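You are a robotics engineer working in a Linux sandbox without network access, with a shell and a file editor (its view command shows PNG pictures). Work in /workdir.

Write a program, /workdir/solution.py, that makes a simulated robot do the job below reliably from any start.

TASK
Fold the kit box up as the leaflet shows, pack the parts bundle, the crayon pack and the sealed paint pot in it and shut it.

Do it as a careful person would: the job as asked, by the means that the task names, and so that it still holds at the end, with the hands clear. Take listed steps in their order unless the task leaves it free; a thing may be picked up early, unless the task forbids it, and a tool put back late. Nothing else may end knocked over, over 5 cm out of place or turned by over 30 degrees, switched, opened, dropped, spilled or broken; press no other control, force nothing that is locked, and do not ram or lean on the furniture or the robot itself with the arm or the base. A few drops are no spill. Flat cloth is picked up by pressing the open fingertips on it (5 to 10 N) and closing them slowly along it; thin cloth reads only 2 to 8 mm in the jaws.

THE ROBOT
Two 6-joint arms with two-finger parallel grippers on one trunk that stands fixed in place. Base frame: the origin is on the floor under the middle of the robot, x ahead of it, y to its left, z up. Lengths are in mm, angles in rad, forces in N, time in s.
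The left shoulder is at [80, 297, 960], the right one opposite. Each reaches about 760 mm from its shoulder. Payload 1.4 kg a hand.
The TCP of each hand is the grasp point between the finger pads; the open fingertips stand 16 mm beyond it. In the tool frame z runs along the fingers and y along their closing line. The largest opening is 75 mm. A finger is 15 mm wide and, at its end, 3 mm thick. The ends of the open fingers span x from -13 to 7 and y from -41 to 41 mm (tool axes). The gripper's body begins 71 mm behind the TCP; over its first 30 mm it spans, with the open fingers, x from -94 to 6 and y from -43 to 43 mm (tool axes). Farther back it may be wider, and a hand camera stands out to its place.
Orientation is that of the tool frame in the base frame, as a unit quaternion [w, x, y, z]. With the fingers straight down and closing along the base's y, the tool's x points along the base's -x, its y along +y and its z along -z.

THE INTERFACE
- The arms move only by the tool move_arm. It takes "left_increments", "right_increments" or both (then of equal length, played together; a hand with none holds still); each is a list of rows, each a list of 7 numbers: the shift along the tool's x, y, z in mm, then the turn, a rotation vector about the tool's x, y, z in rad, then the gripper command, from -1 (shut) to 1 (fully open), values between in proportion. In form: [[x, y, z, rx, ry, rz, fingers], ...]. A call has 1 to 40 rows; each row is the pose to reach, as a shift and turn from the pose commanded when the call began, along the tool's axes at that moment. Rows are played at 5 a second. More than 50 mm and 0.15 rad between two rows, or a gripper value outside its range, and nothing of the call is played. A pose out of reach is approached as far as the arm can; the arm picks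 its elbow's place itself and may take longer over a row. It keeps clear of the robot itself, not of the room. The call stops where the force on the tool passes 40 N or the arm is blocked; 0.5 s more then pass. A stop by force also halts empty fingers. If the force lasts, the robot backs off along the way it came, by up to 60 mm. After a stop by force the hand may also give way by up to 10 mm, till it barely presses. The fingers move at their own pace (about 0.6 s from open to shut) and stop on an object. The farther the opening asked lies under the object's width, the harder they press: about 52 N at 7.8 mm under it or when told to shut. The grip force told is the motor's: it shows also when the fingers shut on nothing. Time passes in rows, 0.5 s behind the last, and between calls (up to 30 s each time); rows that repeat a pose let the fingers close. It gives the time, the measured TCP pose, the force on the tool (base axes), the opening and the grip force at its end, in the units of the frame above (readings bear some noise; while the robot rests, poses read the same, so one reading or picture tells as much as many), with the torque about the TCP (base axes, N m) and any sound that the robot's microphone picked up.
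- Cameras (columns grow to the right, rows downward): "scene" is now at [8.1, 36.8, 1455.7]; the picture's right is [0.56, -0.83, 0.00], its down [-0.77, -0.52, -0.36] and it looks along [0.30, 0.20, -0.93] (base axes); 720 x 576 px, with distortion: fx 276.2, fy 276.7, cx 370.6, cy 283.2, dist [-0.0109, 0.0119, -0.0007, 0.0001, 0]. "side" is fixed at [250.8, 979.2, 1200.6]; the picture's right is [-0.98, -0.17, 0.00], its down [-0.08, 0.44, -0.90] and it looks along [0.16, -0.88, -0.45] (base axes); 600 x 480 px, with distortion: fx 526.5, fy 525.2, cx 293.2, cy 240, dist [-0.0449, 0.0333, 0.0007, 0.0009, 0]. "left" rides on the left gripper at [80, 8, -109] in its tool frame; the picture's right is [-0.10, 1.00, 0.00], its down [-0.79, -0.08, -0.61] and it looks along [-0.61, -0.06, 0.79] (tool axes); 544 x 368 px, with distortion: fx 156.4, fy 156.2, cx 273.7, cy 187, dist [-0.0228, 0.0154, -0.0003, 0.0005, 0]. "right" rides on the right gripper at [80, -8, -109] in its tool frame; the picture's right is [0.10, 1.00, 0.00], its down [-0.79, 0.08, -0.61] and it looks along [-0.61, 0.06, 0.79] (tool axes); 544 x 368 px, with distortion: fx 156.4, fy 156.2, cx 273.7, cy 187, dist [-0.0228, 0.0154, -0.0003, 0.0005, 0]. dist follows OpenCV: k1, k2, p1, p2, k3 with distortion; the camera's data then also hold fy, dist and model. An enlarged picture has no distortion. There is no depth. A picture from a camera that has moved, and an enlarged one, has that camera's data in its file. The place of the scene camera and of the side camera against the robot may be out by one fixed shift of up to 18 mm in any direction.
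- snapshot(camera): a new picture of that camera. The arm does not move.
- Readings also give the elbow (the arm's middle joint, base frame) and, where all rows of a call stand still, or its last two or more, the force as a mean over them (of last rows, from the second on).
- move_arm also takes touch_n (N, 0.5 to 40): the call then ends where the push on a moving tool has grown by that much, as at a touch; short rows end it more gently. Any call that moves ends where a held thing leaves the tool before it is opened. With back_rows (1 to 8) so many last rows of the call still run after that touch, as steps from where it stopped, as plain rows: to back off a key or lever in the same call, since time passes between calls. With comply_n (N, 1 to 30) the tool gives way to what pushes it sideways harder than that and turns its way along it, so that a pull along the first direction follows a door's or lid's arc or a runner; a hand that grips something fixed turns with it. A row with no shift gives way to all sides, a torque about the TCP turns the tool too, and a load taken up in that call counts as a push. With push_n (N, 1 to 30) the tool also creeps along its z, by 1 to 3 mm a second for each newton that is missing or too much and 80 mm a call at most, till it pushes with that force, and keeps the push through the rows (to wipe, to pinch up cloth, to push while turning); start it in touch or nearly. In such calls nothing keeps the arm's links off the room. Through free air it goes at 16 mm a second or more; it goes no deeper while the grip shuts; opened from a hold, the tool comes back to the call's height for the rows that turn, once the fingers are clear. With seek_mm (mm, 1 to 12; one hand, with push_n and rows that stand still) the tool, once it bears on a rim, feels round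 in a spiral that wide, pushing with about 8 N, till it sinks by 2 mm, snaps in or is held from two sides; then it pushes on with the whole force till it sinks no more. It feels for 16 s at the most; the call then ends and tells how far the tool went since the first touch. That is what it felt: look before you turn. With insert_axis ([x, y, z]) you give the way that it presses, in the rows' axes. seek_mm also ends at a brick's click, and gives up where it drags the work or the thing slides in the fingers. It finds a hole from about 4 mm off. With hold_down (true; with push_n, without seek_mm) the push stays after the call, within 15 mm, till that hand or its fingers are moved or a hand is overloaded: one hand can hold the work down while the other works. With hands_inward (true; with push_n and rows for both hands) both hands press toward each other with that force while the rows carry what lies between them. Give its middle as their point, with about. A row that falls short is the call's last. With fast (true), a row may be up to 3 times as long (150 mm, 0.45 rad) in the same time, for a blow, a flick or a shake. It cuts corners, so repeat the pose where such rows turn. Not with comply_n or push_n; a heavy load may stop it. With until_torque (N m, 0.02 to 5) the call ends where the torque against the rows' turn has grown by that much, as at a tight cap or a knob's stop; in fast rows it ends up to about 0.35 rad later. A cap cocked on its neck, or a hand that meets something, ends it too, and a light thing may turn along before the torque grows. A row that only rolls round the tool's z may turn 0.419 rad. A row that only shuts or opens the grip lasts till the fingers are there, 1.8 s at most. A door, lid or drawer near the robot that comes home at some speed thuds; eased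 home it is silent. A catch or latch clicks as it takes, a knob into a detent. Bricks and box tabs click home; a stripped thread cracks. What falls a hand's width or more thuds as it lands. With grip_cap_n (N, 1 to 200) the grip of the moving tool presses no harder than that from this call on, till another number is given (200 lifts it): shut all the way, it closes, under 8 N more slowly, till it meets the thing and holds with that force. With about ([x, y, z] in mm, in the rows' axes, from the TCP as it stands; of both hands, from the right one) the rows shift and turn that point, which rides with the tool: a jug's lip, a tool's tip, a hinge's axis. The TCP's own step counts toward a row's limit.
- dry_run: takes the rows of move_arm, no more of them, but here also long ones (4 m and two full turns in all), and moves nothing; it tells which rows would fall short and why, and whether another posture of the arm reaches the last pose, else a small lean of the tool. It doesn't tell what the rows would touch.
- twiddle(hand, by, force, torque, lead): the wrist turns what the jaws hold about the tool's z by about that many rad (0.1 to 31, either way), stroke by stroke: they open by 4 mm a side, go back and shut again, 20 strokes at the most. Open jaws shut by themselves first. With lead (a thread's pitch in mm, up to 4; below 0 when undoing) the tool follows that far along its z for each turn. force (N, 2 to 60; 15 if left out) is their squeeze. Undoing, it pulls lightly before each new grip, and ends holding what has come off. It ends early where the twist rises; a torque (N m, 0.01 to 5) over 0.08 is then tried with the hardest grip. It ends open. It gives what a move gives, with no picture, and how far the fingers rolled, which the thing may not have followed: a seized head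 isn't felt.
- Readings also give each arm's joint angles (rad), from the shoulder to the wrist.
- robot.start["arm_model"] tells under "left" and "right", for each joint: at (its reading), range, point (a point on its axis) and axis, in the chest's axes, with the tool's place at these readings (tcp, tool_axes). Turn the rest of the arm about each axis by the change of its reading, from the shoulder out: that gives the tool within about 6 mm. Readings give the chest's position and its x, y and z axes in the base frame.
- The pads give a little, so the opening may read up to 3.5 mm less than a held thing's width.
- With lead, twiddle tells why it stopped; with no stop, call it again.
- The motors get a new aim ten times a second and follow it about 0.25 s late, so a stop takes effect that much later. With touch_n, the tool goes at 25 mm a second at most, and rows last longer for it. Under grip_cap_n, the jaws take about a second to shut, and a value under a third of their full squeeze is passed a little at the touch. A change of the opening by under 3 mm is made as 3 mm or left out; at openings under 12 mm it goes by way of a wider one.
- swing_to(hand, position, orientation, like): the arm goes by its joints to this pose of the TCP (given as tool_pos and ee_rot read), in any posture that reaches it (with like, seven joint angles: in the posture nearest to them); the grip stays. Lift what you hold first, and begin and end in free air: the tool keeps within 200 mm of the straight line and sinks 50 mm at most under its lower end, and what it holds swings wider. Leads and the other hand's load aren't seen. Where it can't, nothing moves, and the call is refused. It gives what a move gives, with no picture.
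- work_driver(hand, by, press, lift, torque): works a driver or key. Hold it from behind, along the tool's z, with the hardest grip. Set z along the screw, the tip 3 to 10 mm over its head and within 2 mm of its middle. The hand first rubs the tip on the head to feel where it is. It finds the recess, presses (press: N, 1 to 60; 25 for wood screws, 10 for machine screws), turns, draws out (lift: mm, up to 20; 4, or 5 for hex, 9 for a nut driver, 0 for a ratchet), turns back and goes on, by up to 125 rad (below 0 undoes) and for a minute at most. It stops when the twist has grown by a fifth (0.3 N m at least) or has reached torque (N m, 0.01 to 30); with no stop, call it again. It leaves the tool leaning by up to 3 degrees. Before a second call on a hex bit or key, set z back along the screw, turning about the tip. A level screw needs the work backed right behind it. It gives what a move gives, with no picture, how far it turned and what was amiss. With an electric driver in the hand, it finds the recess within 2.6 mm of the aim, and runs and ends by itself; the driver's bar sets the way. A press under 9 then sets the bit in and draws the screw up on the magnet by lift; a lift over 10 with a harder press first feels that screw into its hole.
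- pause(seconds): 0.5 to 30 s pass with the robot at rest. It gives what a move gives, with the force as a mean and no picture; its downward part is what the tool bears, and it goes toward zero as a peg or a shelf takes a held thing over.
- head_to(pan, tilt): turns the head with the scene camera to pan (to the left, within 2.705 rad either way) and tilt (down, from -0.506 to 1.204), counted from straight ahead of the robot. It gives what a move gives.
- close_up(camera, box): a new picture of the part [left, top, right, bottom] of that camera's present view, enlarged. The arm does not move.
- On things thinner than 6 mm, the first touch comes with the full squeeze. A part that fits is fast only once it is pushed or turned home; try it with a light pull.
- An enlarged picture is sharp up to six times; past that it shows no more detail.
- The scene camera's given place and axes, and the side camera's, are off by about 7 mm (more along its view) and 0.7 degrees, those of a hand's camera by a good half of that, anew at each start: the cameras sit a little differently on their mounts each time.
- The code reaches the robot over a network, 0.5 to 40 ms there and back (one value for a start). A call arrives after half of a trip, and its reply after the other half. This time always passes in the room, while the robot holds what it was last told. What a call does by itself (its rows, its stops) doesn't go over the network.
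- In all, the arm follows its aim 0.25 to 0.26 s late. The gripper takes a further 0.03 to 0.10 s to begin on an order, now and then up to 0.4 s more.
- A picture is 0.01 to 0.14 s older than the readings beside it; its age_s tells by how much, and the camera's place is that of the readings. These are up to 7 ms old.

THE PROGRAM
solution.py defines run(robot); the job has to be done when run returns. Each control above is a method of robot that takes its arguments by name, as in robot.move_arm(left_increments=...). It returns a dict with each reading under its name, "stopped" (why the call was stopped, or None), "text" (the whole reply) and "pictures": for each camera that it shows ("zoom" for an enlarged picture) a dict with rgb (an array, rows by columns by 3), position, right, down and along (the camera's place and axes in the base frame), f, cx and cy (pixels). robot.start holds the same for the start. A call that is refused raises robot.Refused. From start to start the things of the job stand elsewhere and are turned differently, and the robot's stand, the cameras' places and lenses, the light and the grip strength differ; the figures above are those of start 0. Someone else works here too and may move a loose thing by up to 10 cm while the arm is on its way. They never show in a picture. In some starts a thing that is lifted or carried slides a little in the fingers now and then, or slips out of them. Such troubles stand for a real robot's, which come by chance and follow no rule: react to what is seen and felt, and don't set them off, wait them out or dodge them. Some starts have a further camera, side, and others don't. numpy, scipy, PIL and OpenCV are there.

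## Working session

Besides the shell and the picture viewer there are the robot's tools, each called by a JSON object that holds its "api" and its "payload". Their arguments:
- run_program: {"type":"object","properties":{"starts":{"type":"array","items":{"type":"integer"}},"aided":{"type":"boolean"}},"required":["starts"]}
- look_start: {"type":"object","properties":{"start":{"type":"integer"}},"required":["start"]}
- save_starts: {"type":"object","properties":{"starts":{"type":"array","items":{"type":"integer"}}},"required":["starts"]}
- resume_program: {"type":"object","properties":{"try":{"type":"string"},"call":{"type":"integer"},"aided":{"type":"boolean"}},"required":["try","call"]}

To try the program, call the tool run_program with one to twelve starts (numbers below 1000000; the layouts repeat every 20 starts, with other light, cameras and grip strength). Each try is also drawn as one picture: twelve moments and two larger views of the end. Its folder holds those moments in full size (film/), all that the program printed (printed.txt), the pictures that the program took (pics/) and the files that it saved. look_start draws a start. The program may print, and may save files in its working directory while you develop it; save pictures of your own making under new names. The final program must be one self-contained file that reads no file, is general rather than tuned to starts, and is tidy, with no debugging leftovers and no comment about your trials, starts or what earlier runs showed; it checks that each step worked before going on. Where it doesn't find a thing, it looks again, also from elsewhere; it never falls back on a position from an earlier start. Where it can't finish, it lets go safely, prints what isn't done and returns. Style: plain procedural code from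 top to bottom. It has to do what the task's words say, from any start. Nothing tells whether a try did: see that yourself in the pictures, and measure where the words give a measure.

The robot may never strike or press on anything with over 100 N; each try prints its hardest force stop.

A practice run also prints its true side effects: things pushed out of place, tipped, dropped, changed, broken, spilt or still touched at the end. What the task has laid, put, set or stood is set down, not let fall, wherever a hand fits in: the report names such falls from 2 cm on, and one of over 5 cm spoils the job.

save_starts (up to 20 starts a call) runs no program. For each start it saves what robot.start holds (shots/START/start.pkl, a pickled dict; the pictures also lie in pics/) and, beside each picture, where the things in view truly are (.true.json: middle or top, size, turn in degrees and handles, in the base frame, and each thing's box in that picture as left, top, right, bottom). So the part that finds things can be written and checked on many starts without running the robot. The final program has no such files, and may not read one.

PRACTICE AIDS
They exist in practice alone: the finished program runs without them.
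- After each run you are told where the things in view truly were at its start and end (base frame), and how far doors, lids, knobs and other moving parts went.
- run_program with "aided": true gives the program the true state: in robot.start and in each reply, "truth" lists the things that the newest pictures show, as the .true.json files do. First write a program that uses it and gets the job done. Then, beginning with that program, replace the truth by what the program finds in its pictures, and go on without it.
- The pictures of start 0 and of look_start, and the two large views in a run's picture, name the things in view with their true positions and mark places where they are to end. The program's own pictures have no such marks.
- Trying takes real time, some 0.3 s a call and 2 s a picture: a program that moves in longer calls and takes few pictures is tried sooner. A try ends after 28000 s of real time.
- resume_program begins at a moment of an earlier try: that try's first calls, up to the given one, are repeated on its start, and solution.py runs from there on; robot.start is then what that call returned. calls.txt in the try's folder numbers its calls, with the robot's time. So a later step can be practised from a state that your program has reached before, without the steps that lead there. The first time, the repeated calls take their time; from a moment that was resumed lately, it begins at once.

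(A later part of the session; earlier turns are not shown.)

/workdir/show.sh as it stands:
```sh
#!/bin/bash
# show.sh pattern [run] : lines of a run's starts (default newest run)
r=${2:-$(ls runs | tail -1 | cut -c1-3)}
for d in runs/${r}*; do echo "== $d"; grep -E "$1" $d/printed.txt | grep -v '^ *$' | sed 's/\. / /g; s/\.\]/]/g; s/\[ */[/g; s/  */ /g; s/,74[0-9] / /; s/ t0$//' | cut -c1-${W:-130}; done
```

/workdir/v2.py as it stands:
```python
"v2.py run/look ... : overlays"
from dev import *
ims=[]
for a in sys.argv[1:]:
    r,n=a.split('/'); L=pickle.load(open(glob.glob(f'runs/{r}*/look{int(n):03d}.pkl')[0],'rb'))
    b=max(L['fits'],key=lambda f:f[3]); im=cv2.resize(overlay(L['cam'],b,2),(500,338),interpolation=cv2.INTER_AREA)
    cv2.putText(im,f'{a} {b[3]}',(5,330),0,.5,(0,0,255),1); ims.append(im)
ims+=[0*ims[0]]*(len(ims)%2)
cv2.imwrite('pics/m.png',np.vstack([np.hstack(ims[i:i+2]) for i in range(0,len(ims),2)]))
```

```bash
cd /workdir; W=130 ./show.sh '^rolled|^off|^pinch|look|near|KEEP|FAIL|END|Error|guide|  !'; d=$(ls runs | tail -1); python3 v2.py $(ls runs/$d | grep look | sed "s/look//; s/.pkl//; s/^/$d\//" | sed -n '3p;5p')
```

```text
== runs/167_start116
 look339 r [30] [-4 2] 0.0 err [5 11] 
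pinch r [-2.7 -78.4 26.2] lean [-16 -0] F [-8 1 1] w8.8 IW=91 box 435,68 40
 look344 l [85] [3 -5] 0.6 err [8 9] RW=1/1 LID=32/27 BW=42/91
 look348 l [68] [-1 6] 0.0 err [7 14] LID=29/27 BW=46/91
 near [-0.6 2.8 -2.6]
pinch l [115.1 139.6 150 ] lean [12 15] F [2 1 2] w1.8 RW=1 box 435,70 39
rolled l [65.3 138.5 152.4] lean [-12 13] F [2 -6 2] w2.1 LID=29 RW=162 FL=-15 box 436,73 38
off l [88.5 119.8 207.7] lean [-1 3] F [1 -3 -2] w21.7 LID=27 RW=92 FL=-1
 look359 l [120] [5 -4] -1.4 err [9 9] LW=1/0 LID=31/27 BW=40/91
 look363 l [69] [-5 -2] 0.2 err [3 7] LID=31/27 BW=40/91
 near [-5.9 -0.5 2.8]
pinch l [-113.3 147.9 146.5] lean [-12 18] F [-1 1 2] w1.8 
rolled l [-69.4 147.3 144.6] lean [12 16] F [-1 -2 -0] w3.1 LID=22 LW=156 FL=-17 box 436,72 39
off l [-85.8 133.4 203.6] lean [1 6] F [-1 3 -4] w21.7 LW=92 FL=-6 box 436,73 39
KEEP wings call 369 t 770.6 LS=91 RS=90 LFE=90 RFE=90 FW=89 WT=90 IW=91 LBE=94 RBE=97 BW=91 LID=24 LW=92 RW=92 FL=-6 box 436,73 39
```

View /workdir/pics/m.png

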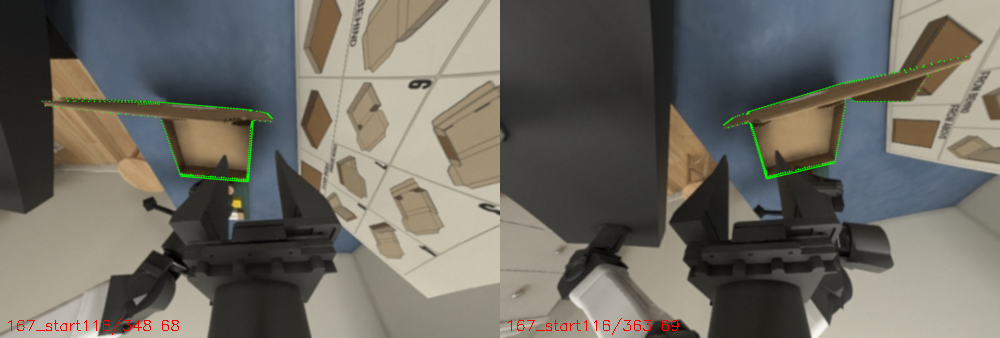

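```bash
cd /workdir && wc -l core.py see.py job.py pack.py dev.py && cat core.py
```

```text
  329 core.py
  433 see.py
  646 job.py
  209 pack.py
   65 dev.py
 1682 total
import re

import numpy as np
import cv2
from scipy.ndimage import map_coordinates
from scipy.optimize import least_squares
from scipy.spatial.transform import Rotation

HANDS = ("left", "right")
X, Y, Z = np.eye(3)

# The arm: lengths in mm, joint limits, and how its soft joints behave.
SIGN = {"left": -1, "right": 1}
BASE = {"left": np.array([60.0, 300, 960]), "right": np.array([60.0, -300, 960])}
LOW = np.array([-2.583, -1.536, 0.035, -1.536, 0.035, -2.059])
HIGH = np.array([3.019, 2.059, 3.054, 1.536, 3.107, 2.059])
UPPER, FORE, BEND, WRIST, TCP_X, TCP_Z = 264.0, 252.25, 0.2402, 74.0, 44.1, 166.4
STIFF = np.array([80.0, 80, 80, 10, 10, 10])
TIP = np.array([0.0, 0, 16])
PARKED, DRAWN_IN = {"left": -1.3, "right": -0.5}, (0, 1.7, 1.3, 1.57, 0)
# Balls (middle in the tool's frame, radius) that hold a hand, and the front edge (x, z) of the shelf that bears the arms.
HAND_BALLS = np.array([(-44, 0, -95, 48), (-44, 0, -166, 45), (80, 8, -109, 36), (0, 0, 0, 25)])
SHELF = (160, 862)
TABLE = 740.0

S = {}


class Stuck(Exception):
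    """A step could not be done."""


def unit(v):
    return np.asarray(v, float) / np.linalg.norm(v)


def rot(v):
    return Rotation.from_rotvec(v).as_matrix()


def rotvec(R):
    return Rotation.from_matrix(R).as_rotvec()


def heading(deg):
    return np.array([np.cos(np.radians(deg)), np.sin(np.radians(deg)), 0])


def axes(camera, lean=0.0, toward=0.0):
    """Tool axes: fingers down, camera on the side `camera`, the hand leaning toward `toward` (degrees)."""
    x = heading(camera)
    return rot(np.radians(lean) * heading(toward + 90)) @ np.column_stack([x, np.cross(-Z, x), -Z])


def chain(hand, q):
    """TCP, tool axes, and a point and the axis of each joint."""
    s = SIGN[hand]
    out = heading(np.degrees(s * q[0]))
    side = np.cross(Z, out)
    pitch = q[1] + q[2] + q[3]
    upper, fore, wrist, x0 = (np.sin(a) * out + np.cos(a) * Z
                              for a in (q[1], q[1] + q[2] - BEND, pitch, pitch + np.pi / 2))
    points = BASE[hand] + np.cumsum([0 * Z, 20 * out, UPPER * upper, FORE * fore, WRIST * wrist, 0 * Z], axis=0)
    z = np.sin(q[4]) * wrist + s * np.cos(q[4]) * side
    x = np.cos(q[5]) * x0 + s * np.sin(q[5]) * np.cross(z, x0)
    R = np.column_stack([x, np.cross(z, x), z])
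    return points[4] + TCP_X * x + TCP_Z * z, R, points, np.array([s * Z, side, side, side, s * x0, s * z])


def solve(hand, p, R):
    """Joint angles for a pose or an array of poses, and the room left to the nearest limit (below 0: out of reach)."""
    s, dot = SIGN[hand], lambda a, b: (a * b).sum(axis=-1)
    x, z = R[..., 0], R[..., 2]
    w = p - TCP_X * x - TCP_Z * z - BASE[hand]
    swing = np.arctan2(w[..., 1], w[..., 0])
    out = np.stack([np.cos(swing), np.sin(swing), 0 * swing], axis=-1)
    pitch = np.arctan2(dot(z, out), z[..., 2]) % (2 * np.pi)
    yaw = np.arcsin(np.clip(np.cross(out, z)[..., 2], -1, 1))
    x0 = np.cos(pitch)[..., None] * out - np.sin(pitch)[..., None] * Z
    roll = np.arctan2(dot(x, np.cross(z, x0)), dot(x, x0))
    a, b = dot(w, out) - 20 - WRIST * np.sin(pitch), w[..., 2] - WRIST * np.cos(pitch)
    span = np.hypot(a, b)
    elbow = np.arccos(np.clip((span ** 2 - UPPER ** 2 - FORE ** 2) / (2 * UPPER * FORE), -1, 0.98))
    shoulder = np.arctan2(a, b) - np.arctan2(FORE * np.sin(elbow), UPPER + FORE * np.cos(elbow))
    q = np.stack([s * swing, shoulder, elbow + BEND, pitch - shoulder - elbow - BEND, np.pi / 2 - s * yaw, s * roll], axis=-1)
    motor = q - S["offset"][hand]
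    return q, np.minimum(np.minimum(motor - LOW, HIGH - motor).min(axis=-1), (UPPER + FORE - 8 - span) / 100)


def drag(q):
    """How far each joint trails its aim, and how far it sags."""
    out = np.clip(q[1], 0, 0.95)
    return (np.radians([0.26, 0.55 + 0.65 * out, 0.55, 0.65, 0.46, 0.4]),
            np.radians([0, 0.45 * out ** 2, 0.13, 0, 0, 0]))


def read_joints(hand):
    return np.delete(S["reply"][hand + "_joint angles"], 2)


def true_joints(hand):
    return read_joints(hand) + S["offset"][hand]


def to_base(p, R):
    RB, tB = S["box"]
    return tB + RB @ p, RB @ R


def to_box(p, R):
    RB, tB = S["box"]
    return RB.T @ (p - tB), RB.T @ R


def where(hand, point=TIP):
    """Where a point of the tool is, in the box's frame."""
    p, R = to_box(*chain(hand, true_joints(hand))[:2])
    return p + R @ point


def anchor(hand):
    """Give the arm an absolute aim at the place where it is, so that later steps are known exactly."""
    q = np.clip(read_joints(hand), LOW + 0.02, HIGH - 0.02)
    p, R = chain(hand, q)[:2]
    try:
        S["reply"] = S["robot"].swing_to(hand=hand, position=p.tolist(),
                                         orientation=np.roll(Rotation.from_matrix(R).as_quat(), 1).tolist())
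        S["aim"][hand] = q
    except S["robot"].Refused:
        print("   ! anchor refused", hand)  #dev
        S["aim"].setdefault(hand, q)
    S["goal"][hand] = q + S["offset"][hand]
    S["load"][hand] = np.zeros(6)
    S["lead"][hand] = np.zeros(6)


def bridged(hand, rows):
    """The rows, with more put in between where a step would be too long."""
    last, result = S["aim"][hand], []
    for aim, opening in rows:
        (p0, R0), (p1, R1) = chain(hand, last)[:2], chain(hand, aim)[:2]
        parts = int(max(np.linalg.norm(p1 - p0) / 42, np.linalg.norm(rotvec(R0.T @ R1)) / 0.135)) + 1
        result += [(last + (aim - last) * k / parts, opening) for k in range(1, parts + 1)]
        last = aim
    return result


def send(aims, **options):
    """Play lists of (motor angles, opening), one list for each hand that moves."""
    S["let go"] = False
    while any(aims.values()):
        aims = {hand: bridged(hand, rows) for hand, rows in aims.items() if rows}
        count, call = min(40, max(map(len, aims.values()))), {}
        for hand, rows in aims.items():
            rows = (rows + rows[-1:] * count)[:count]
            p0, R0 = chain(hand, S["aim"][hand])[:2]
            call[hand + "_increments"] = []
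            for q, opening in rows:
                p, R = chain(hand, q)[:2]
                call[hand + "_increments"].append([*(R0.T @ (p - p0)).tolist(), *rotvec(R0.T @ R).tolist(),
                                                   float(np.clip(opening / 37.5 - 1, -1, 1))])
            S["aim"][hand], S["opening"][hand] = rows[-1]
        reply = S["reply"] = S["robot"].move_arm(**call, **options)
        S["clicks"] += reply["text"].count("click")
        S["lasttext"] = reply["text"]  #dev
        if "heard" in reply["text"]: print("   SOUND", [l for l in reply["text"].split("\n") if "heard" in l])  #dev
        stopped, short = reply["stopped"], [hand for hand in aims if hand + " hand out of reach" in reply["text"]]
        if stopped or short:
            print("   !", stopped and stopped[:75], [l[55:330] for l in reply["text"].split("\n") if "out of reach" in l])  #dev
            meant = {key: dict(S[key]) for key in ("goal", "load", "lead")}
            for hand in (aims if stopped else short):
                del S["aim"][hand]
                anchor(hand)
            if short or "left the tool" not in stopped:
                raise Stuck(stopped or "out of reach")
            S.update(meant, **{"let go": True})
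            count = min([count] + [int(row) for row in re.findall(r"row (\d+)", stopped)])
            aims = {hand: rows + rows[-1:] for hand, rows in aims.items()}
        aims = {hand: rows[count:] for hand, rows in aims.items()}


def motor_rows(hand, goals):
    """Motor aims for (true angles, torques, opening): each joint is led by its drag and by its load."""
    rows = []
    for q, load, opening in goals:
        band, sag = drag(q)
        S["lead"][hand] = np.clip(S["lead"][hand] + 6 * (q - S["goal"][hand]), -band, band)
        S["goal"][hand], S["load"][hand] = q, load
        aim = np.clip(q - S["offset"][hand] + S["lead"][hand] - sag + load / STIFF, LOW + 0.01, HIGH - 0.01)
        aim[2] = max(aim[2], BEND + 0.15)
        rows.append((aim, opening))
    return rows


def pose_joints(hand, p, R, point=TIP):
    return solve(hand, *to_base(np.asarray(p, float) - R @ point, R))


def step(p, R=None, opening=None, point=TIP, push=(0, 0, 0), pace=25.0, wait=0, firm=1.0):
    """One leg of a path: that point of the tool goes straight to p (box frame), pushing with `push` N, or with as much
    as the soft joints can give; `firm` raises that bound."""
    return dict(p=np.asarray(p, float), R=R, opening=opening, point=np.asarray(point, float),
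                push=np.asarray(push, float), pace=pace, wait=wait, firm=firm)


def levers(hand, q, point):
    """The torque (N m) at each joint for a push of 1 N along each of the box's axes, at that point of the tool."""
    tcp, R, points, spins = chain(hand, q)
    return np.cross(spins, tcp + R @ point - points) @ S["box"][0] / 1000


def path_goals(hand, legs):
    goals = []
    q, load0, opening0 = S["goal"][hand], S["load"][hand], S["opening"][hand]
    for leg in legs:
        p0, R0 = to_box(*chain(hand, q)[:2])
        p0 = p0 + R0 @ leg["point"]
        R1 = R0 if leg["R"] is None else leg["R"]
        opening = opening0 if leg["opening"] is None else leg["opening"]
        q1, room = pose_joints(hand, leg["p"], R1, leg["point"])
        if room < -0.03:
            print("   !", leg["p"].round(), q1.round(2), S["box"][1])  #dev
            raise Stuck(f"the {hand} hand can't reach its work")
        load = levers(hand, q1, leg["point"]) @ leg["push"]
        (tcp, R), bent = chain(hand, q1)[:2], chain(hand, q1 + load / STIFF)
        strain = max(np.linalg.norm(bent[0] - tcp) / 108, np.linalg.norm(rotvec(R.T @ bent[1])) / 0.345)
        load *= S["firmness"] / max(1, strain / leg["firm"])
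        turn = rotvec(R0.T @ R1)
        span = max(np.linalg.norm(leg["p"] - p0), 200 * np.linalg.norm(turn), 100 * np.abs((load - load0) / STIFF).max())
        count = max(1, int(np.ceil(span / leg["pace"])))
        for k in range(1, count + 1):
            s = k / count
            q = pose_joints(hand, p0 + (leg["p"] - p0) * s, R0 @ rot(turn * s), leg["point"])[0]
            goals.append((q, load0 + (load - load0) * s, opening))
        goals += goals[-1:] * leg["wait"]
        load0, opening0 = load, opening
    return goals


def follow(hand, *legs, **options):
    return send({hand: motor_rows(hand, path_goals(hand, legs))}, **options)


def move(hand, p, R=None, opening=None, point=TIP, push=(0, 0, 0), pace=25.0, wait=0, **options):
    return follow(hand, step(p, R, opening, point, push, pace, wait), **options)


def swing(hand, *postures, opening=None):
    """Go through these true joint angles, joint by joint."""
    q0, goals = S["goal"][hand], []
    for q in postures:
        count = int(np.abs((q - q0) * [1.6, 1.4, 1.2, 1, 1, 1]).max() / 0.12) + 1
        goals += [(q, np.zeros(6), S["opening"][hand] if opening is None else opening) for q in np.linspace(q0, q, count + 1)[1:]]
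        q0 = q
    send({hand: motor_rows(hand, goals)})


def settle(hand, within=0.8):
    """In free air: lead each joint on until the tool is where it was sent."""
    for _ in range(3):
        miss = S["goal"][hand] - true_joints(hand)
        (p0, R0), (p1, R1) = chain(hand, S["goal"][hand])[:2], chain(hand, true_joints(hand))[:2]
        if np.linalg.norm(p1 - p0) < within and np.linalg.norm(rotvec(R0.T @ R1)) < within / 120:
            break
        band, sag = drag(S["goal"][hand])
        lag = S["aim"][hand] + sag - read_joints(hand)
        lead = np.where(miss * lag > 0, np.maximum(np.abs(lag), 0.8 * band), 0.9 * band) * np.sign(miss)
        lead = np.where(np.abs(miss) < 0.0013, 0.5 * lag, lead)
        S["lead"][hand] = np.clip(lead, -1.6 * band, 1.6 * band)
        aim = np.clip(S["goal"][hand] - S["offset"][hand] + S["lead"][hand] - sag, LOW + 0.01, HIGH - 0.01)
        send({hand: [(aim, S["opening"][hand])] * 2})


def width(hand):
    return S["reply"][hand + "_width"]


def aimed(hand, **more):
    """The leg that keeps the hand where it was last sent."""
    p, R = to_box(*chain(hand, S["goal"][hand])[:2])
    return step(p + R @ TIP, R, **more)


def backed(leg, by, **more):
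    """That leg, drawn back along the fingers."""
    return dict(leg, p=leg["p"] - by * leg["R"][:, 2], **more)


def toward_shoulder(hand, p):
    """Heading (degrees) and distance from a point of the box's frame to the arm's base."""
    d = to_box(BASE[hand], np.eye(3))[0] - p
    return np.degrees(np.arctan2(d[1], d[0])), np.hypot(d[0], d[1])


def eased(hand, leg, z):
    """The joints for a leg at height z, leaned and drawn toward the shoulder as far as it takes to get there."""
    back, p = toward_shoulder(hand, leg["p"])[0], np.array([*leg["p"][:2], z])
    ways = [pose_joints(hand, p + max(0, k - 9) * 12 * heading(back),
                        rot(np.radians(4 * min(k, 9)) * heading(back + 90)) @ leg["R"], leg["point"]) for k in range(24)]
    return max(ways, key=lambda way: min(way[1], 0.04))[0]


def lift(hand, height=75):
    leg = aimed(hand)
    swing(hand, *[eased(hand, leg, min(z, height)) for z in np.arange(leg["p"][2] + 40, height + 30, 40)])


def travel(hand, leg, height=75):
    """Up, over at that height, and down to that leg."""
    lift(hand, height)
    anchor(hand)
    q = eased(hand, leg, max(leg["p"][2], height))
    swing(hand, *[np.array([q[0], *DRAWN_IN])] * int(abs(q[0] - S["goal"][hand][0]) > 0.9), q, opening=leg["opening"])
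    follow(hand, dict(leg, push=np.zeros(3), pace=25.0, wait=1))


def park(hand):
    if np.abs(S["goal"][hand] - [PARKED[hand], *DRAWN_IN]).max() > 0.15:
        lift(hand)
        anchor(hand)
        swing(hand, np.array([S["goal"][hand][0], *DRAWN_IN]), np.array([PARKED[hand], *DRAWN_IN]))


def wake(robot):
    S.update(robot=robot, reply=robot.start, aim={}, goal={}, load={}, lead={}, eye={}, angle={}, clicks=0, holds=False, firmness=1.0,
             failures=0, offset={hand: np.zeros(6) for hand in HANDS}, opening={hand: 75.0 for hand in HANDS},
             box=(np.eye(3), np.array([0, 0, TABLE])))
    for hand in HANDS:
        anchor(hand)
```

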